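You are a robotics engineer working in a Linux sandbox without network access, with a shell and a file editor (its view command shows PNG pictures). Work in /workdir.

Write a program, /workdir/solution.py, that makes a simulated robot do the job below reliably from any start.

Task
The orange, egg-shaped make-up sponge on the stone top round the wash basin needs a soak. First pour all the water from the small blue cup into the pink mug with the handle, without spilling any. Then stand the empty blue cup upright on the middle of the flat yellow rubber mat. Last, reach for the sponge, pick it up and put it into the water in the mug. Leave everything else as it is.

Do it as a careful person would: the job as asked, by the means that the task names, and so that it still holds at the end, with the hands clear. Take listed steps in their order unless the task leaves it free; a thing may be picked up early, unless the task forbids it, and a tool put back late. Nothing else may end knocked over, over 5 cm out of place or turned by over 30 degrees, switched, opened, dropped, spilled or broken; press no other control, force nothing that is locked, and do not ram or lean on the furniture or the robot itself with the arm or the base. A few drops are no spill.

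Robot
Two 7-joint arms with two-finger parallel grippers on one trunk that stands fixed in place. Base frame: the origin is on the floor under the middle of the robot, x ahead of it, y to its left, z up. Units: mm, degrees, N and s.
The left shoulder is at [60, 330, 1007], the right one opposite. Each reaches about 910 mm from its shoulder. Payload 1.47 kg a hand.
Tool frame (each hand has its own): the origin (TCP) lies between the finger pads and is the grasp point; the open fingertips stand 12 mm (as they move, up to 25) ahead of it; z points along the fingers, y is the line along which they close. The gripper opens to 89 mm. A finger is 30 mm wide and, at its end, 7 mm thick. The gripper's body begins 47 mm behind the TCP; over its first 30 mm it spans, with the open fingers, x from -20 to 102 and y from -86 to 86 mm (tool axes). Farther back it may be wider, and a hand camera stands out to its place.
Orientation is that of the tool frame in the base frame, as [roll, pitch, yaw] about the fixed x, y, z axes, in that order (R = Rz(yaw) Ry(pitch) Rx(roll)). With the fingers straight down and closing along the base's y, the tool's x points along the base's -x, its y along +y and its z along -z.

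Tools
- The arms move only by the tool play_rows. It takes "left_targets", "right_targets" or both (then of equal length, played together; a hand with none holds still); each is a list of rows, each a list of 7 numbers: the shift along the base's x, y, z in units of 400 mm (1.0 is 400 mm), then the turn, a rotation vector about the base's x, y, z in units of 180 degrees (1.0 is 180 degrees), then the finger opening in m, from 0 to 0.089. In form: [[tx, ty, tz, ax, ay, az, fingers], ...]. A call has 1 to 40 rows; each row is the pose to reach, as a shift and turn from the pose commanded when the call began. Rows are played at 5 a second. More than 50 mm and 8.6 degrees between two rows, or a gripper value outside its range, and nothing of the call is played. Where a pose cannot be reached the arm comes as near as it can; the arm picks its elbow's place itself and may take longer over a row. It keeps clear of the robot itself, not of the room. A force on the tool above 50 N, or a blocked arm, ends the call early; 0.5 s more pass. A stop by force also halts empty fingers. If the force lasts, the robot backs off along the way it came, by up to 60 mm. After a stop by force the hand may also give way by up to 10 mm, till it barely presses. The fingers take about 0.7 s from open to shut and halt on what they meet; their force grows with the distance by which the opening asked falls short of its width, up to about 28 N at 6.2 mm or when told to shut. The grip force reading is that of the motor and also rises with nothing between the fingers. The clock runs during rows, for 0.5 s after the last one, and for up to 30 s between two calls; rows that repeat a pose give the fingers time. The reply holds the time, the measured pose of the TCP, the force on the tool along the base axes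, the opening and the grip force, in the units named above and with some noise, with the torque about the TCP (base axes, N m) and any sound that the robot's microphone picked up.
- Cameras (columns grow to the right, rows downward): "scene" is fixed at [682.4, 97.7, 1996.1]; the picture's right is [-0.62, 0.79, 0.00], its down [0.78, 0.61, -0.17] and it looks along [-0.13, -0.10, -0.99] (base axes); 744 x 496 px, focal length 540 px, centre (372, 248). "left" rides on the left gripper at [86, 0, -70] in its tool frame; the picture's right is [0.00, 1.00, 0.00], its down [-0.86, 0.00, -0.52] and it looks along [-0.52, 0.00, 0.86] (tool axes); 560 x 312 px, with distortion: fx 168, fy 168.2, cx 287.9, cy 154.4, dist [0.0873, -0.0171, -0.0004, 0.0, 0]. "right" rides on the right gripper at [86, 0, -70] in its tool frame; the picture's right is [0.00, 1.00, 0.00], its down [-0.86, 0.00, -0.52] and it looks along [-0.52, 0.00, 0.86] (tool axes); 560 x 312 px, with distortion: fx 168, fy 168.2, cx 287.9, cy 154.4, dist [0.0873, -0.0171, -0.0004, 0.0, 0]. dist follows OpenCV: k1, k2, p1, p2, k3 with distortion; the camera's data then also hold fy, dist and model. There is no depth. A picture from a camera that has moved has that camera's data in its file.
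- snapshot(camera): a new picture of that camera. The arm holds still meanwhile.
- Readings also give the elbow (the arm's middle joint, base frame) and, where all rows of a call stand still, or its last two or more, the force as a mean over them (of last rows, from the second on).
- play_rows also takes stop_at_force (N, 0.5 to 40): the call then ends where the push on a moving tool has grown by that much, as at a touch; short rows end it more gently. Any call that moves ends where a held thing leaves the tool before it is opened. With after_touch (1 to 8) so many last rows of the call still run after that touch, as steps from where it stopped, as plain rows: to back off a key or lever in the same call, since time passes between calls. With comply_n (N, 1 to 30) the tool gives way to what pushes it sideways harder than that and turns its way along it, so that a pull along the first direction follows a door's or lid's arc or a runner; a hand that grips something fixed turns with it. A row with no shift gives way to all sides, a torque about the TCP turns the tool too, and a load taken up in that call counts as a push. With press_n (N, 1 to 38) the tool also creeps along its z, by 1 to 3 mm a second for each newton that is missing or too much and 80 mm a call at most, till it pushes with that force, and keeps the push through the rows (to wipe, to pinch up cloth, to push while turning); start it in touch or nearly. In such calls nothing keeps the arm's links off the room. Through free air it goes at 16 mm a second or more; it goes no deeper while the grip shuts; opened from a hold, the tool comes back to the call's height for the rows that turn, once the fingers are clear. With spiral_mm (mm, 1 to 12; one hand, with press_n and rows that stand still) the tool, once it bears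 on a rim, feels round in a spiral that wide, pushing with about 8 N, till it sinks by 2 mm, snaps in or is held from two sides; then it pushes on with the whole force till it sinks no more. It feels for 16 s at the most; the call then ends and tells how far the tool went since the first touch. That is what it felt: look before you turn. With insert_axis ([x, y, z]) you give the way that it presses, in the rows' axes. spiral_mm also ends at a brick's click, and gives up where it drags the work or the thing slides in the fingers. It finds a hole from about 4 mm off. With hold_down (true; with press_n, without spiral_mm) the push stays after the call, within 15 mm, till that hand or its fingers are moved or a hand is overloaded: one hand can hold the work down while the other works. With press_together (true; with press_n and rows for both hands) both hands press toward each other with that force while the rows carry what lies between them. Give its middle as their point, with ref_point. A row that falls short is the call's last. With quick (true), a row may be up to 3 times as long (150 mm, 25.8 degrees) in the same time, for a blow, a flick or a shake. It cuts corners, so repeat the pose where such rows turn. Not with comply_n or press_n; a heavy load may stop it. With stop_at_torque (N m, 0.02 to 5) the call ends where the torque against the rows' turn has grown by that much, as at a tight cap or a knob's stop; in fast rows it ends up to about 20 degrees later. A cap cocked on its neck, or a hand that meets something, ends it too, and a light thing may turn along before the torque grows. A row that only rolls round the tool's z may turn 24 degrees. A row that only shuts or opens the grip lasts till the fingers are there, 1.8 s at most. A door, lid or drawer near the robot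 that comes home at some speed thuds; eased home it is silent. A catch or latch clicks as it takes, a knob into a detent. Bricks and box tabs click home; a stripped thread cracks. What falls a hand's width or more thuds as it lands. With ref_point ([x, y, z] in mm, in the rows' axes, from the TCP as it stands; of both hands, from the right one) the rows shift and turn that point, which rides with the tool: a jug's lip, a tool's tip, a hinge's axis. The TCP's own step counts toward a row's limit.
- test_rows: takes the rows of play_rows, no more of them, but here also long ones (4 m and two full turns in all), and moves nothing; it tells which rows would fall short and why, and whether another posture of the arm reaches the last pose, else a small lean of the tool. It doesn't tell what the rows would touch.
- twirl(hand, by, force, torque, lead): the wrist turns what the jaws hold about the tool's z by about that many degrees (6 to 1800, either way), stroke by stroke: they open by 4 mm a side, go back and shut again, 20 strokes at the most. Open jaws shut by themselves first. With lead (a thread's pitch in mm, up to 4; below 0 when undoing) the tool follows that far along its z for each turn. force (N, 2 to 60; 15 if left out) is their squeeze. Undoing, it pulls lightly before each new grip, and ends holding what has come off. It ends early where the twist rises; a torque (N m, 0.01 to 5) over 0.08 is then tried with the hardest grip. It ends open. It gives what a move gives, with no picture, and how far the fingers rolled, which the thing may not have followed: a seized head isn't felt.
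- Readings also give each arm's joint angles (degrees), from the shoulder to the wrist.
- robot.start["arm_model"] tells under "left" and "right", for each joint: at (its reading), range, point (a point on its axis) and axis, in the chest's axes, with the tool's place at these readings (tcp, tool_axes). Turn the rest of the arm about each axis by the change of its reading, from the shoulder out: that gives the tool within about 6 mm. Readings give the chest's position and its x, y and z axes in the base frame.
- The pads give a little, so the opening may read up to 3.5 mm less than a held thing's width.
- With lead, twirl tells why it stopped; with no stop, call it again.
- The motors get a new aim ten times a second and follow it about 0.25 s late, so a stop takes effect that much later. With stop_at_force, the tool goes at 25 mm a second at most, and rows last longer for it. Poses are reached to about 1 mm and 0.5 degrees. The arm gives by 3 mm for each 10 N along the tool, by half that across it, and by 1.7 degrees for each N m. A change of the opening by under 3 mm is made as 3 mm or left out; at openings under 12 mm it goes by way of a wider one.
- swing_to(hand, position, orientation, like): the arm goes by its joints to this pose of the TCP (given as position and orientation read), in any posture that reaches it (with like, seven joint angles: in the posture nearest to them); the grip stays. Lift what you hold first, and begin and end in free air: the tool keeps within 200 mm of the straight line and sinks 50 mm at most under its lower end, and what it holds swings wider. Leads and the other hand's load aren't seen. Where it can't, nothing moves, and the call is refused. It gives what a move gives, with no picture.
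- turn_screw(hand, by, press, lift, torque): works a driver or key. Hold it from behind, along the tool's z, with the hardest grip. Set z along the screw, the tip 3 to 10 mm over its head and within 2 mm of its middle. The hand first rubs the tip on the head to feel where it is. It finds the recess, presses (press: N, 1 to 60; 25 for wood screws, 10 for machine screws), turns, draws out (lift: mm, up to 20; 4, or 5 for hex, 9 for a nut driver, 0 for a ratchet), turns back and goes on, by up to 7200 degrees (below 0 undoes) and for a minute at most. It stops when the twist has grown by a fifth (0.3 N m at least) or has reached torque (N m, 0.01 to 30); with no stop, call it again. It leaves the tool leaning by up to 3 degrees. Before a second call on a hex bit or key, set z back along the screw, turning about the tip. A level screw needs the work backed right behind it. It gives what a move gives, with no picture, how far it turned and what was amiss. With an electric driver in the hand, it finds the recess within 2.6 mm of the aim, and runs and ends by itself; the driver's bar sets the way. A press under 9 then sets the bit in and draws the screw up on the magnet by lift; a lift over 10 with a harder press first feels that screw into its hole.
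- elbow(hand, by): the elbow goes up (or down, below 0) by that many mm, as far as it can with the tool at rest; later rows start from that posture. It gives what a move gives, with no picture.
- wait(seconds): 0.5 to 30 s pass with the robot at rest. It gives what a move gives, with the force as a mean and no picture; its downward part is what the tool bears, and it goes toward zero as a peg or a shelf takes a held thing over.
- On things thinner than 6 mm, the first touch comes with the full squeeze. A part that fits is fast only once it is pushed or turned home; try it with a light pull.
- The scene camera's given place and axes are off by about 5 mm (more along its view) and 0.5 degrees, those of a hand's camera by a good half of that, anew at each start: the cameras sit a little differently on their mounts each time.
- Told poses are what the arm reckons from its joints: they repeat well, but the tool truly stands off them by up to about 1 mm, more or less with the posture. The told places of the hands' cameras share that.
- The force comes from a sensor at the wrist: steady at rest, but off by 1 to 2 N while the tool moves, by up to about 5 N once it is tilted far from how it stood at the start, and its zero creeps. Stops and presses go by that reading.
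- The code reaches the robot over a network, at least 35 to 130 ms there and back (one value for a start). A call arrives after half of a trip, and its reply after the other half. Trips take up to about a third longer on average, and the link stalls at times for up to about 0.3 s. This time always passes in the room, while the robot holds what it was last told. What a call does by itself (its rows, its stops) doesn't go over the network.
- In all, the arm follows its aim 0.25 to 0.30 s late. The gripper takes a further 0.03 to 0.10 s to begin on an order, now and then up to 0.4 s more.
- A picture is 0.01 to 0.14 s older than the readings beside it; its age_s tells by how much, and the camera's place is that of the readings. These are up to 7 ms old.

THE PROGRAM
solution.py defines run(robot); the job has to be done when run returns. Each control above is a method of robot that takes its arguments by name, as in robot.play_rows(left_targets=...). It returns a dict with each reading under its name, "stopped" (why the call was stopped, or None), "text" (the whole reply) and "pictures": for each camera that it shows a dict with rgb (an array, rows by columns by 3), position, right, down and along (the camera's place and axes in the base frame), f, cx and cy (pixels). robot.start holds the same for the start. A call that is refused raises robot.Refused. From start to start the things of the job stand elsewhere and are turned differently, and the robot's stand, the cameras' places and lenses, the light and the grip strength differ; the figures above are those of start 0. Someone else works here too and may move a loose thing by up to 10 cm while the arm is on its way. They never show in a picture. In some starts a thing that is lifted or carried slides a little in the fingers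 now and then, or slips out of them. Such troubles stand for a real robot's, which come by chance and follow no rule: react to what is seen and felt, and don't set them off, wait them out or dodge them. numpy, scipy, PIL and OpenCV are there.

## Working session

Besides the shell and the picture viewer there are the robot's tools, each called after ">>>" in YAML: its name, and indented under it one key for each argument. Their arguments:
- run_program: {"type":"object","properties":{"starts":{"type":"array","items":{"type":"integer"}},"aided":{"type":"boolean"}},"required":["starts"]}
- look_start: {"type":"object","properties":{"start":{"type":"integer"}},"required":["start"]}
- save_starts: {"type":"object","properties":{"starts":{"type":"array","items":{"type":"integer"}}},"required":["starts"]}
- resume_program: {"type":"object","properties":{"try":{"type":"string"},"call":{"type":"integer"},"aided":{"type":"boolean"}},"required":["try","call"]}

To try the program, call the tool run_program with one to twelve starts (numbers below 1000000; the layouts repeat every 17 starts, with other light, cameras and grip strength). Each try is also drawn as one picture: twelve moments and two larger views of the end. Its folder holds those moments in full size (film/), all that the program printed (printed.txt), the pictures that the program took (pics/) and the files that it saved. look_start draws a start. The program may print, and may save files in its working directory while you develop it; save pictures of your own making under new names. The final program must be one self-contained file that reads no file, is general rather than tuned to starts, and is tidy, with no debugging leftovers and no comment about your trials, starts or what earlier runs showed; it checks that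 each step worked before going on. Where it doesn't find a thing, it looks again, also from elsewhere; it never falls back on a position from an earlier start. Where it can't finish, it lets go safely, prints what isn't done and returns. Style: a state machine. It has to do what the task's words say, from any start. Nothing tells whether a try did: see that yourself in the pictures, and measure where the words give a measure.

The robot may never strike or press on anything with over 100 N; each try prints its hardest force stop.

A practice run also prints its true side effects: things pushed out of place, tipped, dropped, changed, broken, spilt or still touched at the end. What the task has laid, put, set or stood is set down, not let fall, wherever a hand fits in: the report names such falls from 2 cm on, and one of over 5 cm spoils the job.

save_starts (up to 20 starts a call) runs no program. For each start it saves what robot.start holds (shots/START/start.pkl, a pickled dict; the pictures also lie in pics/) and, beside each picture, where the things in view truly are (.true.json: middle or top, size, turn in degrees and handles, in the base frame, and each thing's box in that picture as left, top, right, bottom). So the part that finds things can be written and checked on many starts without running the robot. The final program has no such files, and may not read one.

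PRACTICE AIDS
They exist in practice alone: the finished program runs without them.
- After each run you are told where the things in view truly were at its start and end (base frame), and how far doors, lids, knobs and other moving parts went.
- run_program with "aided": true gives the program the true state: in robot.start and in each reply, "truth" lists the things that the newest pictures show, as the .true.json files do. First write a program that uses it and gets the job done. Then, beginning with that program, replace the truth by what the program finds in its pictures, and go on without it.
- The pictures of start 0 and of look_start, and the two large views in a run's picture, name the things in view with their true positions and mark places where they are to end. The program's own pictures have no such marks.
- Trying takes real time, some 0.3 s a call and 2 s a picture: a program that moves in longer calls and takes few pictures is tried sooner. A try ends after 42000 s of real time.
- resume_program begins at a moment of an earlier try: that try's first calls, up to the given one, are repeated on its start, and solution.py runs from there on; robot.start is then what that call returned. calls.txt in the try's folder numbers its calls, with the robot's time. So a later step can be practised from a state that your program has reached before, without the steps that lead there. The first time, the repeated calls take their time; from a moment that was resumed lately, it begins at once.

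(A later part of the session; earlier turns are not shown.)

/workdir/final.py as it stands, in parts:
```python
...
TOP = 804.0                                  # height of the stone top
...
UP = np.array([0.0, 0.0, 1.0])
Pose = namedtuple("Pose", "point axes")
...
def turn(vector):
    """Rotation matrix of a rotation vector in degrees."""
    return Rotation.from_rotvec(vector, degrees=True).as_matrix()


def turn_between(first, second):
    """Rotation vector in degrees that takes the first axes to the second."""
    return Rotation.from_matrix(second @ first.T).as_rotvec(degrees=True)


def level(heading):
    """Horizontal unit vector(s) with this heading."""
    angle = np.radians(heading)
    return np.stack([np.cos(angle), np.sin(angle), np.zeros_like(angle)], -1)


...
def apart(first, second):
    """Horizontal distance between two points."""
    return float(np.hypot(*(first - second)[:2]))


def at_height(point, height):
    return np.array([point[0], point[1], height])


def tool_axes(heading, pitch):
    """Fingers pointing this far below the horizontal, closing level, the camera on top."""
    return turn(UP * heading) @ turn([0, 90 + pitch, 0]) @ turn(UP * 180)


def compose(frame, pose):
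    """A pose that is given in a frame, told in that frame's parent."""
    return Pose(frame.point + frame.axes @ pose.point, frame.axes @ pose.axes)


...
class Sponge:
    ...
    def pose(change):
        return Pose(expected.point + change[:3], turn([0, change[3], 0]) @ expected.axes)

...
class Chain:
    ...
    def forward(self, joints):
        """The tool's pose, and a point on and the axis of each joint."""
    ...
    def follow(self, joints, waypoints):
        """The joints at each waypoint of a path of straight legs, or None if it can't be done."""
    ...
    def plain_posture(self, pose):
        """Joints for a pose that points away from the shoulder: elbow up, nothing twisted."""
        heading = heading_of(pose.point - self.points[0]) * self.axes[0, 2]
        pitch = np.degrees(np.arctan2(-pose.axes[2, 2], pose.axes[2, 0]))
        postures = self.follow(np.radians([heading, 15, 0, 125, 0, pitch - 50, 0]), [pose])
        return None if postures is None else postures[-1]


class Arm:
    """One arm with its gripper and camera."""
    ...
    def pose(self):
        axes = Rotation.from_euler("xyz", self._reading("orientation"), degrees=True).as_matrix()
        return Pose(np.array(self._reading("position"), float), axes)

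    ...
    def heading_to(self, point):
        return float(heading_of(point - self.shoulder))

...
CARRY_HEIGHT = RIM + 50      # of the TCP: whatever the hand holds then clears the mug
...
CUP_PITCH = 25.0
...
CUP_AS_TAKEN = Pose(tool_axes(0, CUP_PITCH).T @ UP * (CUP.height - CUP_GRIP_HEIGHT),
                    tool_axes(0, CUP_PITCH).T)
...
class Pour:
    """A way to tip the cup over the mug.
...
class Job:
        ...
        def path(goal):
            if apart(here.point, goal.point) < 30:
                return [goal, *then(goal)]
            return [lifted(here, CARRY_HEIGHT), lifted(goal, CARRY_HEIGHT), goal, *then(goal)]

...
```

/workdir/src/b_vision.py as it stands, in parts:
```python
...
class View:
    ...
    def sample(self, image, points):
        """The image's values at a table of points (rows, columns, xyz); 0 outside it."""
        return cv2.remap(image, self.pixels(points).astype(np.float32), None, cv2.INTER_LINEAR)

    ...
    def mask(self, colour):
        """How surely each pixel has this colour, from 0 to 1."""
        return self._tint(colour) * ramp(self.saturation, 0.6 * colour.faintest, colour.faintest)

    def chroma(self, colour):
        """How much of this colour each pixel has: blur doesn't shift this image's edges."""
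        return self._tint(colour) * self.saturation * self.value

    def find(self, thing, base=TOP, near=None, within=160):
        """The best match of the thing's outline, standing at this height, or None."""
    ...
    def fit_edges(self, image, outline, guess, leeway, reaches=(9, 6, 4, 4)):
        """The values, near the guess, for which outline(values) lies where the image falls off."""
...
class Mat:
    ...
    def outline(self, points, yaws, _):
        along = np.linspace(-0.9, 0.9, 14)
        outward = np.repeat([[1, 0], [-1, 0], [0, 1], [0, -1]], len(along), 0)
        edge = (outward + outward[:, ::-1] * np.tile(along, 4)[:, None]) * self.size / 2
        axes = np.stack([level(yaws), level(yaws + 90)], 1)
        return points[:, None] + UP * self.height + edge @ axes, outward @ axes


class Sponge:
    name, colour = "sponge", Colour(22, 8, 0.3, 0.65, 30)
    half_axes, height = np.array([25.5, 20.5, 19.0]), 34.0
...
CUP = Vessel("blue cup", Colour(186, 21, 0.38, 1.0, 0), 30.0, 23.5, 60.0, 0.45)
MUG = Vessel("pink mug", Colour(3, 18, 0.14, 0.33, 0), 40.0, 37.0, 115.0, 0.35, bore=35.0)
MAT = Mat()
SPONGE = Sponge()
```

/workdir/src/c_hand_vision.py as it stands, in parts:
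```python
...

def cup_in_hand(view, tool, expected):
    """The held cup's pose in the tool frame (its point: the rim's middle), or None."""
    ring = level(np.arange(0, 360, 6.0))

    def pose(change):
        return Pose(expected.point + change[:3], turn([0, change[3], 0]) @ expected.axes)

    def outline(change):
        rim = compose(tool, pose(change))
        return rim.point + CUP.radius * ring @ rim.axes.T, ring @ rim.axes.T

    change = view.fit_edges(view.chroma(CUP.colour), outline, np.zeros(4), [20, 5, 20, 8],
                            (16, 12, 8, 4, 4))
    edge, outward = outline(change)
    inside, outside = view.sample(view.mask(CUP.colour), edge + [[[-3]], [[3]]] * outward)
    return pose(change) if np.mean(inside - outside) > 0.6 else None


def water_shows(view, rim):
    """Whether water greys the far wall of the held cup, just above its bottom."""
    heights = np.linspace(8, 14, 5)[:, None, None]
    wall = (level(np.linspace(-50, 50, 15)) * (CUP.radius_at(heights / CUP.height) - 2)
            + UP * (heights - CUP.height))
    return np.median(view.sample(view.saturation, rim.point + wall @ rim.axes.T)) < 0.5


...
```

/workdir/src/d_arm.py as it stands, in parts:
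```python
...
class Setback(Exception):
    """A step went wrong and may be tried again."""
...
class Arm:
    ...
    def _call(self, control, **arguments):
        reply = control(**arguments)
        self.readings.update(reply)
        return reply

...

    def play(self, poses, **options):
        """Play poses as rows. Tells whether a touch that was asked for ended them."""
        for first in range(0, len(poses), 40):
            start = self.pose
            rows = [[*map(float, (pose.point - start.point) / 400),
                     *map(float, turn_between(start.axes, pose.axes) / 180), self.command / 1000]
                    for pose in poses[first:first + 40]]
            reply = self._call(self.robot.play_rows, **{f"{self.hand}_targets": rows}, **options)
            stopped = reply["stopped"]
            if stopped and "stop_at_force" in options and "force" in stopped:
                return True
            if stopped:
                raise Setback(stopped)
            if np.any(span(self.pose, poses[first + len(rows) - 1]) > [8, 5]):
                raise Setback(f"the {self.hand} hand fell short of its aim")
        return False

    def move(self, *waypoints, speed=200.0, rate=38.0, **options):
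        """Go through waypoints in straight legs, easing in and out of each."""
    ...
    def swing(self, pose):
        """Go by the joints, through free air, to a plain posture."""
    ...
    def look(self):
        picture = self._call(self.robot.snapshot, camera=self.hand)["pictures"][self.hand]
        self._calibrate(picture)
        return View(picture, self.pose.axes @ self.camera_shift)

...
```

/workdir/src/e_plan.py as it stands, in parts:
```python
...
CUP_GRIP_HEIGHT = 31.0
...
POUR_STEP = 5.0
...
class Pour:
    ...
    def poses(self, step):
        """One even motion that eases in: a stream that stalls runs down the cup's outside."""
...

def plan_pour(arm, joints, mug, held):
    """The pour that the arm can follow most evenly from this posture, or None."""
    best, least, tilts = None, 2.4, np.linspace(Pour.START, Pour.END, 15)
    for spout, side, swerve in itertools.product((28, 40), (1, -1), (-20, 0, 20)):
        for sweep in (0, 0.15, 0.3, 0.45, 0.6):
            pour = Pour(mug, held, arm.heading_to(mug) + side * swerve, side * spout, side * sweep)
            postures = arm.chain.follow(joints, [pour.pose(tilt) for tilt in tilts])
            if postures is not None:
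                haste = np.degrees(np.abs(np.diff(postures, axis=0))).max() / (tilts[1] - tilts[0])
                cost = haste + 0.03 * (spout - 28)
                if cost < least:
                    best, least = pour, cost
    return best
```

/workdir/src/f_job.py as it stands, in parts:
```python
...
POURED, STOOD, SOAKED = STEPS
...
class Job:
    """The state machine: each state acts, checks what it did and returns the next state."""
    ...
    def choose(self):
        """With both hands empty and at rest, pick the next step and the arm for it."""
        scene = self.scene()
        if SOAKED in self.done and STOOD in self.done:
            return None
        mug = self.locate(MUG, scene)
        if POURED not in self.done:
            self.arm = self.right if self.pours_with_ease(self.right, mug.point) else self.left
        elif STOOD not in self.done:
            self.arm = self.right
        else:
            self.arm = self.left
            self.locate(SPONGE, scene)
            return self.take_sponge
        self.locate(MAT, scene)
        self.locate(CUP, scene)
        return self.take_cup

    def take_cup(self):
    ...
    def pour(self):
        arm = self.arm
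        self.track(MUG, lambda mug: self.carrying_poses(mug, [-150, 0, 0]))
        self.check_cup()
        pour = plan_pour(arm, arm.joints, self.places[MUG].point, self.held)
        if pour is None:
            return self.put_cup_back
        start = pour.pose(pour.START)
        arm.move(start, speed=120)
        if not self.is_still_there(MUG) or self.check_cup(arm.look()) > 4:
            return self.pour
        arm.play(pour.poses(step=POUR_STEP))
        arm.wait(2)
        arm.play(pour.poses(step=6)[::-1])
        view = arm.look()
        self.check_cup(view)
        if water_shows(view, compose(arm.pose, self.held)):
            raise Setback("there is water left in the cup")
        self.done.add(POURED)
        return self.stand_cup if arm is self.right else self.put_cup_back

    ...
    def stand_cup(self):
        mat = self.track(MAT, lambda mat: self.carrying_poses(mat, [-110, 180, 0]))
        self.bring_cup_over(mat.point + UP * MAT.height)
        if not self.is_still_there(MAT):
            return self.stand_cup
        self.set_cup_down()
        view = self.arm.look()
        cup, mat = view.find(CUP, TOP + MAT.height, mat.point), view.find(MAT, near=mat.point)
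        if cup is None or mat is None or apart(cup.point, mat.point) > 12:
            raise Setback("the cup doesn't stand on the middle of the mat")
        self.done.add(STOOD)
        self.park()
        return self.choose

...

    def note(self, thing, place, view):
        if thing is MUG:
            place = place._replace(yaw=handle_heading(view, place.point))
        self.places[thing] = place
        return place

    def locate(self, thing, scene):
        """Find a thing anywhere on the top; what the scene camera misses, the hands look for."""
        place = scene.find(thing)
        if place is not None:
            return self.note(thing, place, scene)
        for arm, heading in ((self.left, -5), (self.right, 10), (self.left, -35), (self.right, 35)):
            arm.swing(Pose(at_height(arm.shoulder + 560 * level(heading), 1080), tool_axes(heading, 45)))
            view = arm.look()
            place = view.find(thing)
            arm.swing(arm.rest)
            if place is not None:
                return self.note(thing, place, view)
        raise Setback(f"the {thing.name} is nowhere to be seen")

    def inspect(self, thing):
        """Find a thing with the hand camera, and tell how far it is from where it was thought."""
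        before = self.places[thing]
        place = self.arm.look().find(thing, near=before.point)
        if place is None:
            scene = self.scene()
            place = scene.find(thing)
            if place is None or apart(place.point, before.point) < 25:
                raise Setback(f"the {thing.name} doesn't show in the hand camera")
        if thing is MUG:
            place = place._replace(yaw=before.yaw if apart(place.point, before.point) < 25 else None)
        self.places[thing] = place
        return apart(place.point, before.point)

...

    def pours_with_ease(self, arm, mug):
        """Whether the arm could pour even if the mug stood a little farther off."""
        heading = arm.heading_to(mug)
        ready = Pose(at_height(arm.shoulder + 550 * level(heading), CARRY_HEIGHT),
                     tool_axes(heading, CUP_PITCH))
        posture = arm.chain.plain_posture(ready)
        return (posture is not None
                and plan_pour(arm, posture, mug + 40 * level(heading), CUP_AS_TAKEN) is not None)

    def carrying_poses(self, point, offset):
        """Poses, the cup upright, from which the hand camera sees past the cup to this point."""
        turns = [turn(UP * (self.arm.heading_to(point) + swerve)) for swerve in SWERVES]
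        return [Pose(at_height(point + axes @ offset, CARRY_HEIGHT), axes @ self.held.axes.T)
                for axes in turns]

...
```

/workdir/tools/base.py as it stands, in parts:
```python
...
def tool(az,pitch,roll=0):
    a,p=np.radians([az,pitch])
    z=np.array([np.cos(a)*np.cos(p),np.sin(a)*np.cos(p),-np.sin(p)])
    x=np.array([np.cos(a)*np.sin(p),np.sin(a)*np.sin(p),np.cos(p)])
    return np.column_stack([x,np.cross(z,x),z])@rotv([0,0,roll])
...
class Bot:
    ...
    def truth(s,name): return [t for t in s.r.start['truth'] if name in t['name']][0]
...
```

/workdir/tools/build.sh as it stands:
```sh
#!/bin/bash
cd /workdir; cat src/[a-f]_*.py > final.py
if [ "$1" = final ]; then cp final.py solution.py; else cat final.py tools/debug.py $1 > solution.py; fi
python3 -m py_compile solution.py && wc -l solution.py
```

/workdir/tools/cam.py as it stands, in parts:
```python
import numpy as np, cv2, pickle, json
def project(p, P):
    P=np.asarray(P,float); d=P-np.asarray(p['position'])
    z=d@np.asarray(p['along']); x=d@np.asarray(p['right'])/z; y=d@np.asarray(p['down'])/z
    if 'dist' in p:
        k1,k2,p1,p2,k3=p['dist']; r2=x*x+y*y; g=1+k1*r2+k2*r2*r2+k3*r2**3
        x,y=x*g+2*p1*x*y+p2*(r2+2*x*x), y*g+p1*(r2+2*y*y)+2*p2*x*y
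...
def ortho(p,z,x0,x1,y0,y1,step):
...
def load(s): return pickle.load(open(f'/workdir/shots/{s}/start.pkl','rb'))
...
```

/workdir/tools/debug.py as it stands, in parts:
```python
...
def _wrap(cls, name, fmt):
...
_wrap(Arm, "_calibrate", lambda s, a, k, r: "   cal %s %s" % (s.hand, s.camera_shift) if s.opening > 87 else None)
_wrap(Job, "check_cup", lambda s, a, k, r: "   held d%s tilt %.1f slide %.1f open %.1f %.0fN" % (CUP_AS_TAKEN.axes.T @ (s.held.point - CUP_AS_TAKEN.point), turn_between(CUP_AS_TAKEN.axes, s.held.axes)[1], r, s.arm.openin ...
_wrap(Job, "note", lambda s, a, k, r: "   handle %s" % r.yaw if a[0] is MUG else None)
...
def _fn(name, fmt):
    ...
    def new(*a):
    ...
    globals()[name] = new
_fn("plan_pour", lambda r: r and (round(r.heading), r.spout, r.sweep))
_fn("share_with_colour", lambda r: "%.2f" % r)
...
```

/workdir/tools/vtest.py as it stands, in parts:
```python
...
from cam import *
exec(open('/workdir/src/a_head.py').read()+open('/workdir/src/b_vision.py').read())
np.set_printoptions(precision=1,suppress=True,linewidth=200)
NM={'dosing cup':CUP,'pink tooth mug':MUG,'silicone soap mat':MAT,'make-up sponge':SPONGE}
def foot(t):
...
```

```bash
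cd /workdir; cat > tools/ptest.py <<'EOF'
import sys,pickle,time,glob,json; sys.path.insert(0,'/workdir/tools')
exec(''.join(open(f).read() for f in sorted(glob.glob('/workdir/src/[a-f]_*.py'))))
np.set_printoptions(precision=1,suppress=True,linewidth=200)
class R:
    def __init__(s,n): s.start=pickle.load(open('/workdir/shots/%d/start.pkl'%n,'rb'))
def arms(n=0):
    r=R(n); return Arm(r,'left'),Arm(r,'right')
EOF
cat > /tmp/t2.py <<'EOF'
import sys; sys.path.insert(0,'/workdir/tools')
from ptest import *
L,Rr=arms()
mug=np.array([547,-103.5,TOP]); arm=Rr
h=arm.heading_to(mug); print(h,apart(mug,arm.shoulder))
ready=Pose(at_height(arm.shoulder+550*level(h),CARRY_HEIGHT),tool_axes(h,CUP_PITCH))
q=arm.chain.plain_posture(ready); print(np.degrees(q))
print(np.degrees(arm.chain.limits))
tilts=np.linspace(5,108,15)
for m in (mug,mug+40*level(h)):
  for spout,side,swerve in itertools.product((28,40),(1,-1),(-40,-20,0,20,40)):
    o=[]
    for sweep in (0,.15,.3,.45,.6):
        p=Pour(m,CUP_AS_TAKEN,h+side*swerve,side*spout,side*sweep)
        P=arm.chain.follow(q,[p.pose(t) for t in tilts])
        o.append('  - ' if P is None else '%4.1f'%(np.degrees(np.abs(np.diff(P,axis=0))).max()/(tilts[1]-tilts[0])))
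    print(spout,side,swerve,*o)
EOF
python3 /tmp/t2.py
```

```text
24.950643276812272 537.2022774523579
[ 25.    7.6   0.  149.8   0.  -42.3  -0. ]
[[-171. -112. -171.   42. -171.  -91. -171.]
 [ 171.  114.  171.  174.  171.  174.  171.]]
28 1 -40   -    -    -    -    - 
28 1 -20   -    -    -    -    - 
28 1 0  3.0  1.8  1.8  3.9   - 
28 1 20   -    -    -    -    - 
28 1 40   -    -    -    -    - 
28 -1 -40   -    -    -    -    - 
28 -1 -20   -    -    -    -    - 
28 -1 0  3.0  1.8  1.8  3.9   - 
28 -1 20   -    -    -    -    - 
28 -1 40   -    -    -    -    - 
40 1 -40   -    -    -    -    - 
40 1 -20   -    -    -    -    - 
40 1 0   -   3.2  1.5  2.9   - 
40 1 20   -    -    -    -    - 
40 1 40   -    -    -    -    - 
40 -1 -40   -    -    -    -    - 
40 -1 -20   -    -    -    -    - 
40 -1 0   -    -   1.5  3.0   - 
40 -1 20   -    -    -    -    - 
40 -1 40   -    -    -    -    - 
28 1 -40   -    -    -    -    - 
28 1 -20   -    -    -    -    - 
28 1 0   -   2.9  3.2   -    - 
28 1 20   -    -    -    -    - 
28 1 40   -    -    -    -    - 
28 -1 -40   -    -    -    -    - 
28 -1 -20   -    -    -    -    - 
28 -1 0   -   2.8  3.2   -    - 
28 -1 20   -    -    -    -    - 
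28 -1 40   -    -    -    -    - 
40 1 -40   -    -    -    -    - 
40 1 -20   -    -    -    -    - 
40 1 0   -    -   2.5   -    - 
40 1 20   -    -    -    -    - 
40 1 40   -    -    -    -    - 
40 -1 -40   -    -    -    -    - 
40 -1 -20   -    -    -    -    - 
40 -1 0   -    -   2.5   -    - 
40 -1 20   -    -    -    -    - 
40 -1 40   -    -    -    -    - 
```

```bash
cd /workdir; cat > /tmp/t2.py <<'EOF'
import sys; sys.path.insert(0,'/workdir/tools')
from ptest import *
L,Rr=arms()
mug=np.array([547,-103.5,TOP]); arm=Rr
h=arm.heading_to(mug)
ready=Pose(at_height(arm.shoulder+550*level(h),CARRY_HEIGHT),tool_axes(h,CUP_PITCH))
q=arm.chain.plain_posture(ready)
arm.chain.limits*=np.array([3,3,3,1,3,3,3]); arm.chain.ELBOW_LEAST=(-999,-999)
tilts=np.linspace(5,108,15)
for m in (mug+40*level(h),):
  for spout,side,swerve,sweep in ((28,1,0,.3),(28,1,20,.3),(28,1,-20,.3),(28,1,20,0),(28,1,10,.15),(28,1,-20,0),(28,1,-40,0)):
        p=Pour(m,CUP_AS_TAKEN,h+side*swerve,side*spout,side*sweep)
        print(spout,side,swerve,sweep)
        j=q
        for t in tilts[::2]:
            P=arm.chain.follow(j,[p.pose(t)])
            if P is None: print('   fail',t); break
            j=P[-1]; print('  ',round(t),np.degrees(j).round().astype(int),arm.chain.forward(j)[1][3].round())
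EOF
python3 /tmp/t2.py
```

```text
28 1 0 0.3
   5 [ 21   3  -2 150  -9 -34   2] [ 123. -307. 1297.]
   20 [ 43  -5 -26 144 -26  -9   7] [  93. -331. 1303.]
   34 [ 59  -6 -38 137 -23  12  -4] [  92. -340. 1303.]
   49 [ 61  -3 -37 127 -22  30 -12] [ 102. -320. 1302.]
   64 [ 62   4 -36 118 -24  44 -18] [ 117. -288. 1296.]
   79 [ 63  12 -34 109 -27  55 -23] [ 133. -251. 1285.]
   93 [ 65  20 -34 101 -31  65 -28] [ 146. -214. 1267.]
   108 [ 68  27 -33  95 -37  74 -32] [ 153. -180. 1247.]
28 1 20 0.3
   5 [  3  13  -3 133 -69 -42  35] [ 177. -327. 1281.]
   20 [   5   12   -4  116 -110  -33   71] [ 171. -324. 1283.]
   34 [  19   16  -11   98 -146  -37  103] [ 187. -297. 1274.]
   49 [  32   22  -18   86 -166  -45  117] [ 202. -261. 1259.]
   64 [  41   29  -23   77 -179  -52  123] [ 214. -224. 1238.]
   79 [  48   37  -26   70 -189  -58  125] [ 220. -188. 1214.]
   93 [  55   43  -30   66 -199  -62  126] [ 217. -155. 1189.]
   108 [  61   49  -34   65 -208  -64  127] [ 208. -125. 1164.]
28 1 -20 0.3
   5 [ 42   8   2 141  60 -40 -34] [ 128. -265. 1289.]
   fail 19.714285714285715
28 1 20 0
   5 [  4  12  -3 135 -66 -41  33] [ 172. -326. 1283.]
   20 [   6    8   -3  120 -109  -27   74] [ 153. -323. 1290.]
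   fail 34.42857142857143
28 1 10 0.15
   5 [ 11   6  -3 145 -42 -36  20] [ 143. -317. 1293.]
   fail 19.714285714285715
28 1 -20 0
   5 [ 43   9   2 139  63 -41 -36] [ 130. -261. 1288.]
   20 [ 45  10   1 119 110 -36 -91] [ 133. -256. 1286.]
   34 [  37   19    5   98  137  -48 -127] [ 172. -240. 1268.]
   49 [  32   31    9   77  145  -66 -145] [ 222. -219. 1231.]
   64 [  31   50   12   48  146  -88 -159] [ 274. -187. 1156.]
   fail 78.57142857142857
28 1 -40 0
   5 [ 50  23   3 116  96 -56 -51] [ 162. -203. 1256.]
   20 [ 44  24   7 101 118 -57 -84] [ 176. -210. 1254.]
   34 [  36   31   12   82  133  -67 -109] [ 211. -206. 1231.]
   49 [  32   44   16   59  140  -83 -127] [ 257. -191. 1182.]
   fail 63.857142857142854
```

```bash
cd /workdir; cat > /tmp/t3.py <<'EOF'
import sys; sys.path.insert(0,'/workdir/tools')
from ptest import *
L,Rr=arms()
arm=Rr
tilts=np.linspace(5,108,15)
for d in (440,480,520,560,600,640,680,720,760,800,830):
  for h in (25,45):
    mug=at_height(arm.shoulder+d*level(h),TOP)
    ready=Pose(at_height(arm.shoulder+550*level(h),CARRY_HEIGHT),tool_axes(h,CUP_PITCH))
    q=arm.chain.plain_posture(ready); res=[]; t0=time.time()
    for spout,side,swerve,sweep in itertools.product((28,40),(1,-1),(-20,-10,0,10,20,30),(0,.1,.2,.3,.4,.5,.6)):
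        p=Pour(mug,CUP_AS_TAKEN,h+side*swerve,side*spout,side*sweep)
        P=arm.chain.follow(q,[p.pose(t) for t in tilts])
        if P is not None:
            D=np.degrees(np.abs(np.diff(P,axis=0))).max(1)/(tilts[1]-tilts[0])
            res.append((round(D.max(),1),round(D[5:].max(),1),spout,side,swerve,sweep,int(np.degrees(P[-1,4]))))
    res.sort()
    print(d,h,len(res),'%.0fs'%(time.time()-t0),*[tuple(map(float,r)) for r in res[:3]])
EOF
python3 /tmp/t3.py | sed 's/\.0\b//g'
```

```text
440 25 2 1s (1.3, 1.3, 40, -1, 30, 0.6, 165) (1.3, 1.3, 40, 1, 30, 0.6, -165)
440 45 2 1s (1.3, 1.3, 40, -1, 30, 0.6, 165) (1.3, 1.3, 40, 1, 30, 0.6, -165)
480 25 16 1s (1.7, 0.8, 40, -1, 0, 0.4, 74) (1.7, 0.8, 40, 1, 0, 0.4, -74) (1.7, 0.9, 40, -1, 0, 0.3, 66)
480 45 16 1s (1.7, 0.8, 40, -1, 0, 0.4, 74) (1.7, 0.8, 40, 1, 0, 0.4, -74) (1.7, 0.9, 40, -1, 0, 0.3, 66)
520 25 26 1s (1.6, 0.8, 40, -1, 0, 0.4, 76) (1.6, 0.8, 40, 1, 0, 0.4, -76) (1.6, 0.9, 40, -1, 0, 0.3, 70)
520 45 24 1s (1.6, 0.8, 40, -1, 0, 0.4, 76) (1.6, 0.8, 40, 1, 0, 0.4, -76) (1.6, 0.9, 40, -1, 0, 0.3, 70)
560 25 14 1s (1.6, 1, 40, -1, 0, 0.3, 74) (1.7, 1, 40, 1, 0, 0.3, -74) (1.8, 1.3, 28, -1, 0, 0.2, 52)
560 45 14 1s (1.6, 1, 40, -1, 0, 0.3, 74) (1.7, 1, 40, 1, 0, 0.3, -74) (1.8, 1.3, 28, -1, 0, 0.2, 52)
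600 25 4 1s (1.7, 1.6, 40, -1, 30, 0.6, 169) (1.7, 1.6, 40, 1, 30, 0.6, -169) (2.7, 1, 40, -1, 0, 0.3, 67)
600 45 4 1s (1.7, 1.6, 40, -1, 30, 0.6, 169) (1.7, 1.6, 40, 1, 30, 0.6, -169) (2.7, 1, 40, -1, 0, 0.3, 67)
640 25 21 1s (1.4, 1, 40, -1, 0, 0.3, 61) (1.4, 1, 40, 1, 0, 0.3, -60) (1.6, 1.3, 28, -1, 0, 0.2, 39)
640 45 22 1s (1.4, 1, 40, -1, 0, 0.3, 61) (1.4, 1, 40, 1, 0, 0.3, -60) (1.6, 1.3, 28, -1, 0, 0.2, 39)
680 25 36 1s (1.3, 0.9, 40, -1, 0, 0.4, 75) (1.3, 0.9, 40, 1, 0, 0.4, -75) (1.3, 1, 40, -1, 0, 0.3, 59)
680 45 38 1s (1.3, 0.9, 40, -1, 0, 0.4, 75) (1.3, 0.9, 40, 1, 0, 0.4, -75) (1.3, 1, 40, -1, 0, 0.3, 59)
720 25 38 1s (1.3, 0.9, 40, -1, 0, 0.4, 70) (1.3, 0.9, 40, 1, 0, 0.4, -70) (1.3, 1, 40, -1, -10, 0.6, 42)
720 45 38 1s (1.3, 0.9, 40, -1, 0, 0.4, 70) (1.3, 0.9, 40, 1, 0, 0.4, -70) (1.3, 1, 40, -1, -10, 0.6, 42)
760 25 38 1s (1.3, 0.8, 40, -1, -10, 0.5, 28) (1.3, 0.8, 40, 1, -10, 0.5, -28) (1.3, 0.9, 40, -1, -10, 0.6, 40)
760 45 38 1s (1.3, 0.8, 40, -1, -10, 0.5, 28) (1.3, 0.8, 40, 1, -10, 0.5, -28) (1.3, 0.9, 40, -1, -10, 0.6, 40)
800 25 20 1s (1.2, 0.8, 40, -1, -20, 0.6, -8) (1.2, 0.8, 40, -1, -10, 0.6, 35) (1.2, 0.8, 40, 1, -20, 0.6, 9)
800 45 20 1s (1.2, 0.8, 40, -1, -20, 0.6, -8) (1.2, 0.8, 40, -1, -10, 0.6, 35) (1.2, 0.8, 40, 1, -20, 0.6, 9)
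830 25 4 1s (1.4, 1, 40, -1, 0, 0.6, 66) (1.4, 1, 40, 1, 0, 0.6, -66) (1.6, 0.9, 40, -1, 10, 0.5, 85)
830 45 4 1s (1.4, 1, 40, -1, 0, 0.6, 66) (1.4, 1, 40, 1, 0, 0.6, -66) (1.6, 0.9, 40, -1, 10, 0.5, 85)
```

```bash
cd /workdir; grep -l test_rows runs/*/solution.py | head; grep -h -i "fall short\|would\|reach" runs/00*/printed.txt | cut -c1-400 | head -8; grep -h plan_pour runs/01[34]*/log.txt
```

```text
runs/009_start21/solution.py
runs/009_start4/solution.py
left hand out of reach, approached as far as the arm can: row 11 (row 11: the arm is stretched; short by 8.0 mm and 1.0 degrees)
chest axes: [[1.0, 0.0, -0.0001], [0.0, 1.0, 0.0], [0.0001, 0.0, 1.0]] dict_keys(['stopped', 'text', 'time', 'left_position', 'left_orientation', 'left_force', 'left_torque', 'left_opening', 'left_grasp_force', 'left_joint angles', 'left_elbow', 'left hand out of reach, approached as far as the arm can', 'right_position', 'right_orientation', 'right_force', 'right_torque', 'right_opening', 'right_
{'stopped': None, 'text': 'every row is in reach', 'every row is in reach': '', 'pictures': {}}
{'stopped': None, 'text': 'every row is in reach', 'every row is in reach': '', 'pictures': {}}
   plan_pour (65, -40, -0.6)
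   plan_pour (45, 28, 0.45)
   plan_pour None
   plan_pour (-11, 28, 0.3)
   plan_pour None
   plan_pour (-19, -40, -0.6)
   plan_pour None
   plan_pour None
   plan_pour None
   plan_pour None
   plan_pour None
   plan_pour (40, 28, 0.3)
   plan_pour (40, -28, -0.15)
   plan_pour None
   plan_pour (-13, -40, -0.3)
   plan_pour (7, 28, 0.45)
   plan_pour (40, 28, 0.3)
   plan_pour (41, 28, 0.3)
```

```bash
cd /workdir; cat > /tmp/t4.py <<'EOF'
import sys; sys.path.insert(0,'/workdir/tools')
from vtest import *
for s in range(17):
    T=truth(s); o=[]
    for n in NM:
        f=foot(T[n]); o.append('%s (%4.0f,%4.0f) L%4.0f R%4.0f'%(n.split()[-1],f[0],f[1],np.hypot(f[0]-60,f[1]-330),np.hypot(f[0]-60,f[1]+330)))
    print('%2d'%s,' | '.join(o))
EOF
python3 /tmp/t4.py
```

```text
 0 cup ( 566, -34) L 623 R 586 | mug ( 593, 206) L 547 R 756 | mat ( 637,-341) L 885 R 577 | sponge ( 697, 348) L 637 R 930
 1 cup ( 566, -88) L 656 R 561 | mug ( 682, 211) L 633 R 824 | mat ( 590,-400) L 902 R 535 | sponge ( 860, 277) L 802 R1004
 2 cup ( 565,  -3) L 605 R 602 | mug ( 650, 340) L 590 R 892 | mat ( 590,-350) L 862 R 530 | sponge ( 780, 393) L 723 R1020
 3 cup ( 727,-378) L 973 R 669 | mug ( 546,-111) L 656 R 533 | mat ( 590,-400) L 902 R 535 | sponge ( 780, 348) L 720 R 989
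 4 cup ( 544,-209) L 724 R 499 | mug ( 544,  70) L 550 R 628 | mat ( 625,-373) L 902 R 567 | sponge ( 847, 273) L 789 R 991
 5 cup ( 551, -85) L 643 R 549 | mug ( 651, 195) L 606 R 791 | mat ( 594,-302) L 827 R 535 | sponge ( 795, 294) L 736 R 964
 6 cup ( 557, -45) L 623 R 573 | mug ( 559, 109) L 546 R 664 | mat ( 573,-308) L 819 R 513 | sponge ( 669, 223) L 618 R 823
 7 cup ( 522,-182) L 690 R 485 | mug ( 610, 115) L 590 R 708 | mat ( 590,-400) L 902 R 535 | sponge ( 793, 232) L 740 R 924
 8 cup ( 567, -61) L 640 R 574 | mug ( 600, 160) L 566 R 729 | mat ( 586,-302) L 822 R 527 | sponge ( 686, 400) L 630 R 962
 9 cup ( 546,-140) L 676 R 522 | mug ( 562, -10) L 606 R 596 | mat ( 577,-359) L 861 R 518 | sponge ( 866, 257) L 809 R 997
10 cup ( 572,  12) L 603 R 616 | mug ( 628, 158) L 593 R 749 | mat ( 636,-338) L 882 R 576 | sponge ( 795, 288) L 736 R 960
11 cup ( 569,-180) L 721 R 531 | mug ( 528,  -4) L 574 R 570 | mat ( 574,-403) L 895 R 519 | sponge ( 868, 356) L 808 R1060
12 cup ( 564,-111) L 670 R 550 | mug ( 588, 302) L 528 R 823 | mat ( 590,-300) L 823 R 531 | sponge ( 706, 287) L 647 R 893
13 cup ( 559, -73) L 641 R 561 | mug ( 724, 177) L 682 R 836 | mat ( 590,-400) L 902 R 535 | sponge ( 761, 351) L 701 R 977
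14 cup ( 579,-199) L 741 R 535 | mug ( 556,  84) L 554 R 647 | mat ( 590,-350) L 862 R 530 | sponge ( 722, 326) L 662 R 932
15 cup ( 571,-172) L 716 R 535 | mug ( 588, 206) L 542 R 752 | mat ( 576,-410) L 902 R 522 | sponge ( 733, 286) L 674 R 912
16 cup ( 572,  11) L 603 R 615 | mug ( 578, 180) L 539 R 727 | mat ( 590,-300) L 823 R 531 | sponge ( 702, 318) L 642 R 912
```

```bash
cd /workdir; python3 - <<'EOF'
import re
def sub(f,a,b):
    s=open(f).read(); assert s.count(a)==1,(f,a,s.count(a)); open(f,'w').write(s.replace(a,b))
s=open('src/c_hand_vision.py').read()
i=s.index('def cup_in_hand'); j=s.index('def water_shows')
s=s[:i]+'''def cup_in_hand(view, tool, expected):
    """The held cup's pose in the tool frame (its point: the rim's middle), or None.

    Seen almost along its axis, the rim tells where the cup has slid to, but not how it leans.
    """
    outward = level(np.arange(0, 360, 6.0)) @ (tool.axes @ expected.axes).T

    def outline(point):
        return tool.point + tool.axes @ point + CUP.radius * outward, outward

    point = view.fit_edges(view.chroma(CUP.colour), outline, expected.point, [20, 5, 20],
                           (16, 12, 8, 4, 4))
    inside, outside = view.sample(view.mask(CUP.colour), outline(point)[0] + [[[-3]], [[3]]] * outward)
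    return Pose(point, expected.axes) if np.mean(inside - outside) > 0.6 else None


'''+s[j:]
open('src/c_hand_vision.py','w').write(s)

s=open('src/e_plan.py').read()
i=s.index('def plan_pour')
s=s[:i]+'''def plan_pours(arm, joints, mug, held):
    """The pours that the arm can follow from this posture, each with its cost, the best first.

    The cost is how much faster than the cup a joint has to turn; it counts less before the
    water flows.
    """
    tilts, options = np.linspace(Pour.START, Pour.END, 15), []
    weights = np.where(tilts[1:] > 42, 1, 0.6) / np.diff(tilts)
    for spout, side, swerve, sweep in itertools.product((28, 40), (1, -1), range(-20, 31, 10),
                                                        np.linspace(0, 0.6, 7)):
        pour = Pour(mug, held, arm.heading_to(mug) + side * swerve, side * spout, side * sweep)
        postures = arm.chain.follow(joints, map(pour.pose, tilts))
        if postures is not None:
            strides = np.degrees(np.abs(np.diff(postures, axis=0))).max(1)
            options.append((np.max(strides * weights) + 0.03 * (spout - 28), pour))
    return sorted((option for option in options if option[0] < 2.6), key=lambda option: option[0])
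'''
open('src/e_plan.py','w').write(s)

sub('src/d_arm.py','''    def play(self, poses, **options):
        """Play poses as rows. Tells whether a touch that was asked for ended them."""
        for first in range(0, len(poses), 40):
            start = self.pose
            rows = [[*map(float, (pose.point - start.point) / 400),
                     *map(float, turn_between(start.axes, pose.axes) / 180), self.command / 1000]
                    for pose in poses[first:first + 40]]
            reply = self._call(self.robot.play_rows, **{f"{self.hand}_targets": rows}, **options)
            stopped = reply["stopped"]
''','''    def _targets(self, poses):
        start = self.pose
        rows = [[*map(float, (pose.point - start.point) / 400),
                 *map(float, turn_between(start.axes, pose.axes) / 180), self.command / 1000]
                for pose in poses]
        return {f"{self.hand}_targets": rows}

    def can_play(self, poses):
        return "every row is in reach" in self.robot.test_rows(**self._targets(poses))["text"]

    def play(self, poses, **options):
        """Play poses as rows. Tells whether a touch that was asked for ended them."""
        for first in range(0, len(poses), 40):
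            part = poses[first:first + 40]
            stopped = self._call(self.robot.play_rows, **self._targets(part), **options)["stopped"]
''')
sub('src/d_arm.py','poses[first + len(rows) - 1]','part[-1]')

sub('src/f_job.py','''        scene = self.scene()
        if SOAKED in self.done and STOOD in self.done:
            return None
        mug = self.locate(MUG, scene)
        if POURED not in self.done:
            self.arm = self.right if self.pours_with_ease(self.right, mug.point) else self.left
        elif STOOD not in self.done:
            self.arm = self.right
        else:
            self.arm = self.left
            self.locate(SPONGE, scene)
            return self.take_sponge
        self.locate(MAT, scene)
        self.locate(CUP, scene)
        return self.take_cup
''','''        scene = self.scene()
        mug, mat, cup = (self.locate(thing, scene) for thing in (MUG, MAT, CUP))
        if POURED not in self.done:
            self.arm = self.pouring_arm(cup.point, mug.point)
            return self.take_cup
        if apart(cup.point, mat.point) > 18:
            self.done.discard(STOOD)
        if STOOD not in self.done:
            self.arm = self.right
            return self.take_cup
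        if SOAKED not in self.done:
            self.arm = self.left
            self.locate(SPONGE, scene)
            return self.take_sponge
        return None
''')
sub('src/f_job.py','''        pour = plan_pour(arm, arm.joints, self.places[MUG].point, self.held)
        if pour is None:
            return self.put_cup_back
        start = pour.pose(pour.START)
        arm.move(start, speed=120)
''','''        for _, pour in plan_pours(arm, arm.joints, self.places[MUG].point, self.held)[:3]:
            arm.move(pour.pose(pour.START), speed=120)
            if arm.can_play(pour.poses(step=POUR_STEP)):
                break
        else:
            return self.put_cup_back
''')
sub('src/f_job.py','''        view = self.arm.look()
        cup, mat = view.find(CUP, TOP + MAT.height, mat.point), view.find(MAT, near=mat.point)
        if cup is None or mat is None or apart(cup.point, mat.point) > 12:
            raise Setback("the cup doesn't stand on the middle of the mat")
''','''        if self.find(CUP, self.arm.look(), near=mat.point, within=12) is None:
            raise Setback("the cup doesn't stand on the middle of the mat")
''')
sub('src/f_job.py','''    def note(self, thing, place, view):''','''    def find(self, thing, view, **where):
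        """A thing's place in this view, standing on the top or on the mat, or None."""
        place = view.find(thing, TOP, **where)
        if thing is CUP and place is not None and MAT.covers(self.places[MAT], place.point):
            return view.find(thing, TOP + MAT.height, **where)
        return place

    def note(self, thing, place, view):''')
sub('src/f_job.py','''        place = scene.find(thing)
        if place is not None:
            return self.note(thing, place, scene)''','''        place = self.find(thing, scene)
        if place is not None:
            return self.note(thing, place, scene)''')
sub('src/f_job.py','''            place = view.find(thing)
            arm.swing(arm.rest)''','''            place = self.find(thing, view)
            arm.swing(arm.rest)''')
sub('src/f_job.py','''        place = self.arm.look().find(thing, near=before.point)
        if place is None:
            scene = self.scene()
            place = scene.find(thing)
''','''        place = self.find(thing, self.arm.look(), near=before.point)
        if place is None:
            place = self.find(thing, self.scene())
''')
s=open('src/f_job.py').read()
i=s.index('    def pours_with_ease'); j=s.index('    def carrying_poses')
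s=s[:i]+'''    def pouring_arm(self, cup, mug):
        """The right arm, which also serves the mat, unless the left one pours with more ease."""
        def cost(arm):
            grasp = Pose(cup + UP * CUP_GRIP_HEIGHT, tool_axes(arm.heading_to(cup), CUP_PITCH))
            heading = arm.heading_to(mug)
            ready = arm.chain.plain_posture(Pose(
                at_height(arm.shoulder + 550 * level(heading), CARRY_HEIGHT),
                tool_axes(heading, CUP_PITCH)))
            if ready is None or arm.chain.plain_posture(grasp) is None:
                return np.inf
            plans = [plan_pours(arm, ready, mug + error * level(heading), CUP_AS_TAKEN)
                     for error in (-15, 25)]
            return max(plan[0][0] if plan else 10 for plan in plans)

        right = cost(self.right)
        return self.right if right < 1.8 or right <= cost(self.left) else self.left

'''+s[j:]
open('src/f_job.py','w').write(s)
sub('src/b_vision.py','''        return points[:, None] + UP * self.height + edge @ axes, outward @ axes
''','''        return points[:, None] + UP * self.height + edge @ axes, outward @ axes

    def covers(self, place, point):
        return np.all(np.abs(level(place.yaw + np.array([0, 90])) @ (point - place.point)) < self.size / 2)
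''')
sub('tools/debug.py','''_fn("plan_pour", lambda r: r and (round(r.heading), r.spout, r.sweep))''','''_fn("plan_pours", lambda r: r and "%d: %.2f h%.0f %d %.1f" % (len(r), r[0][0], r[0][1].heading, r[0][1].spout, r[0][1].sweep))
_wrap(Arm, "can_play", lambda s, a, k, r: None if r else "   CANNOT PLAY")
_old_cih = cup_in_hand
def cup_in_hand(view, tool, expected):
    pose = _old_cih(view, tool, expected)
    if pose is not None:
        light, ring, best = np.log(view.value + 10), level(np.arange(0, 360, 6.0)), []
        for t in np.arange(-40, 41, 2.0):
            rim = compose(tool, Pose(pose.point, turn([0, t, 0]) @ pose.axes))
            for r in (18, 19, 20, 21, 22, 23):
                a, b = view.sample(light, (np.array([r - 1.2, r + 1.2])[:, None, None] * ring - UP * 58) @ rim.axes.T + rim.point)
                best.append((abs(np.clip(a - b, -.15, .15).mean()), t))
        LEAN[:] = max(best)
    return pose
LEAN = [0, 0]''')
sub('tools/debug.py','''turn_between(CUP_AS_TAKEN.axes, s.held.axes)[1], r''','''LEAN[1], r''')
EOF
tools/build.sh
cat > /tmp/t5.py <<'EOF'
import sys; sys.path.insert(0,'/workdir/tools')
from ptest import *
import vtest
J=Job(R(0))
old=plan_pours
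def plan_pours(*a):
    r=old(*a); print('   ',a[0].hand,r and '%d %.2f %d %.1f'%(len(r),r[0][0],r[0][1].spout,r[0][1].sweep),end=''); return r
import ptest; ptest.plan_pours=plan_pours
for s in range(17):
    T=vtest.truth(s); print(s,end=' ')
    print(' ->',J.pouring_arm(at_height(vtest.foot(T['dosing cup']),TOP),at_height(vtest.foot(T['pink tooth mug']),TOP)).hand)
EOF
time python3 /tmp/t5.py
```

```text
1114 solution.py
0     right 42 1.08 28 0.6    right 34 1.17 28 0.6 -> right
1     right 20 1.16 40 0.6    right []    left 8 1.25 -28 -0.2    left 34 1.27 -28 -0.3 -> left
2     right []    right []    left 8 1.28 28 0.2    left 6 1.25 -28 -0.2 -> left
3     right 26 1.12 -28 -0.3    right 14 1.12 -28 -0.3 -> right
4     right 4 1.44 -40 -0.3    right 29 1.27 28 0.3 -> right
5     right 34 1.16 28 0.6    right 12 1.19 40 0.6 -> right
6     right 26 1.27 28 0.2    right 40 1.01 28 0.6 -> right
7     right 42 1.02 28 0.6    right 40 1.07 28 0.6 -> right
8     right 40 1.04 28 0.6    right 34 1.11 28 0.6 -> right
9     right 6 1.28 -28 -0.2    right 9 1.25 28 0.2 -> right
10     right 40 1.07 28 0.6    right 34 1.16 28 0.6 -> right
11     right 14 1.12 -28 -0.3    right 4 2.02 40 0.6    left 14 1.12 -28 -0.3    left 4 1.98 40 0.6 -> left
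12     right 20 1.15 40 0.6    right []    left 36 1.13 -28 -0.3    left 16 1.12 28 0.3 -> left
13     right 13 1.21 40 0.6    right []    left 36 1.25 28 0.6    left 40 1.03 -28 -0.6 -> left
14     right 12 1.26 28 0.2    right 34 1.15 -28 -0.6 -> right
15     right 41 1.08 28 0.6    right 36 1.16 28 0.6 -> right
16     right 42 1.04 28 0.6    right 34 1.10 28 0.6 -> right
real	0m42.287s
user	0m42.377s
sys	0m0.064s
```

```bash
cd /workdir; python3 - <<'EOF'
def sub(f,a,b):
    s=open(f).read(); assert s.count(a)==1,(f,a,s.count(a)); open(f,'w').write(s.replace(a,b))
sub('src/e_plan.py','np.max(strides * weights) + 0.03 * (spout - 28), pour','np.max(strides * weights) + 0.03 * (spout - 28) + 0.6 * sweep, pour')
sub('src/e_plan.py','option[0] < 2.6','option[0] < 2.8')
sub('src/f_job.py','right < 1.8','right < 2.0')
EOF
tools/build.sh
cat > tools/brief.sh <<'EOF'
#!/bin/bash
# compact view of the logs of a run_program call
for d in "$@"; do echo "== $d"; python3 - $d <<'PY'
import sys,re
L=open(sys.argv[1]+'/log.txt').read().splitlines(); out=[]
for l in L:
    l=l.strip()
    if l.startswith('held'):
        m=re.match(r'held d\[(.*?)\] tilt (\S+) slide (\S+) open (\S+) (\S+)',l); d=list(map(float,m[1].split()))
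        if float(m[3])>2 or abs(float(m[2]))>7: out.append('held(%.0f,%.0f,%.0f t%s o%s)'%(*d,m[2],m[4]))
    elif l.startswith('plan_pours'): 
        if out and out[-1].startswith('pour['): out.pop()
        out.append('pour['+l[11:]+']')
    elif l.startswith('END'): out.append(l[4:].replace(' (left)','/L').replace(' (right)','/R').rsplit(' t',1)[0]+';')
    elif l.startswith('find') and (l.endswith('None') or float(l.rsplit(' s',1)[1])<0.5): out.append(re.sub(r'\[.*\] yaw \S+ ','',l[5:]).replace('pink ','').replace('blue ','').replace('yellow ','').replace(': ',':').replace(' ','-'))
    elif l.startswith('share'): out.append('sh'+l.split()[1])
    elif l.startswith('CANNOT') or l.startswith('water_shows True'): out.append(l)
print(' '.join(out))
PY
done
EOF
chmod +x tools/brief.sh; tools/brief.sh runs/014_start17[24]
```

```text
1114 solution.py
== runs/014_start172
begin/R; choose/L; take_cup/L; mug-hand:None pour/L; put_cup_back/L; choose/R; take_cup/R; mat-hand:None stand_cup/R; choose/L; sh1.00 take_sponge/L; sh0.99 sh0.98 sh0.12 sh0.90 soak/L; choose/L;
== runs/014_start174
begin/R; choose/R; take_cup/R; mug-hand:None pour/R; mat-scene:s0.46 mat-hand:None stand_cup/R; choose/L; sh1.00 take_sponge/L; sh1.00 sh0.17 sh0.82 soak/L; choose/L;
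```

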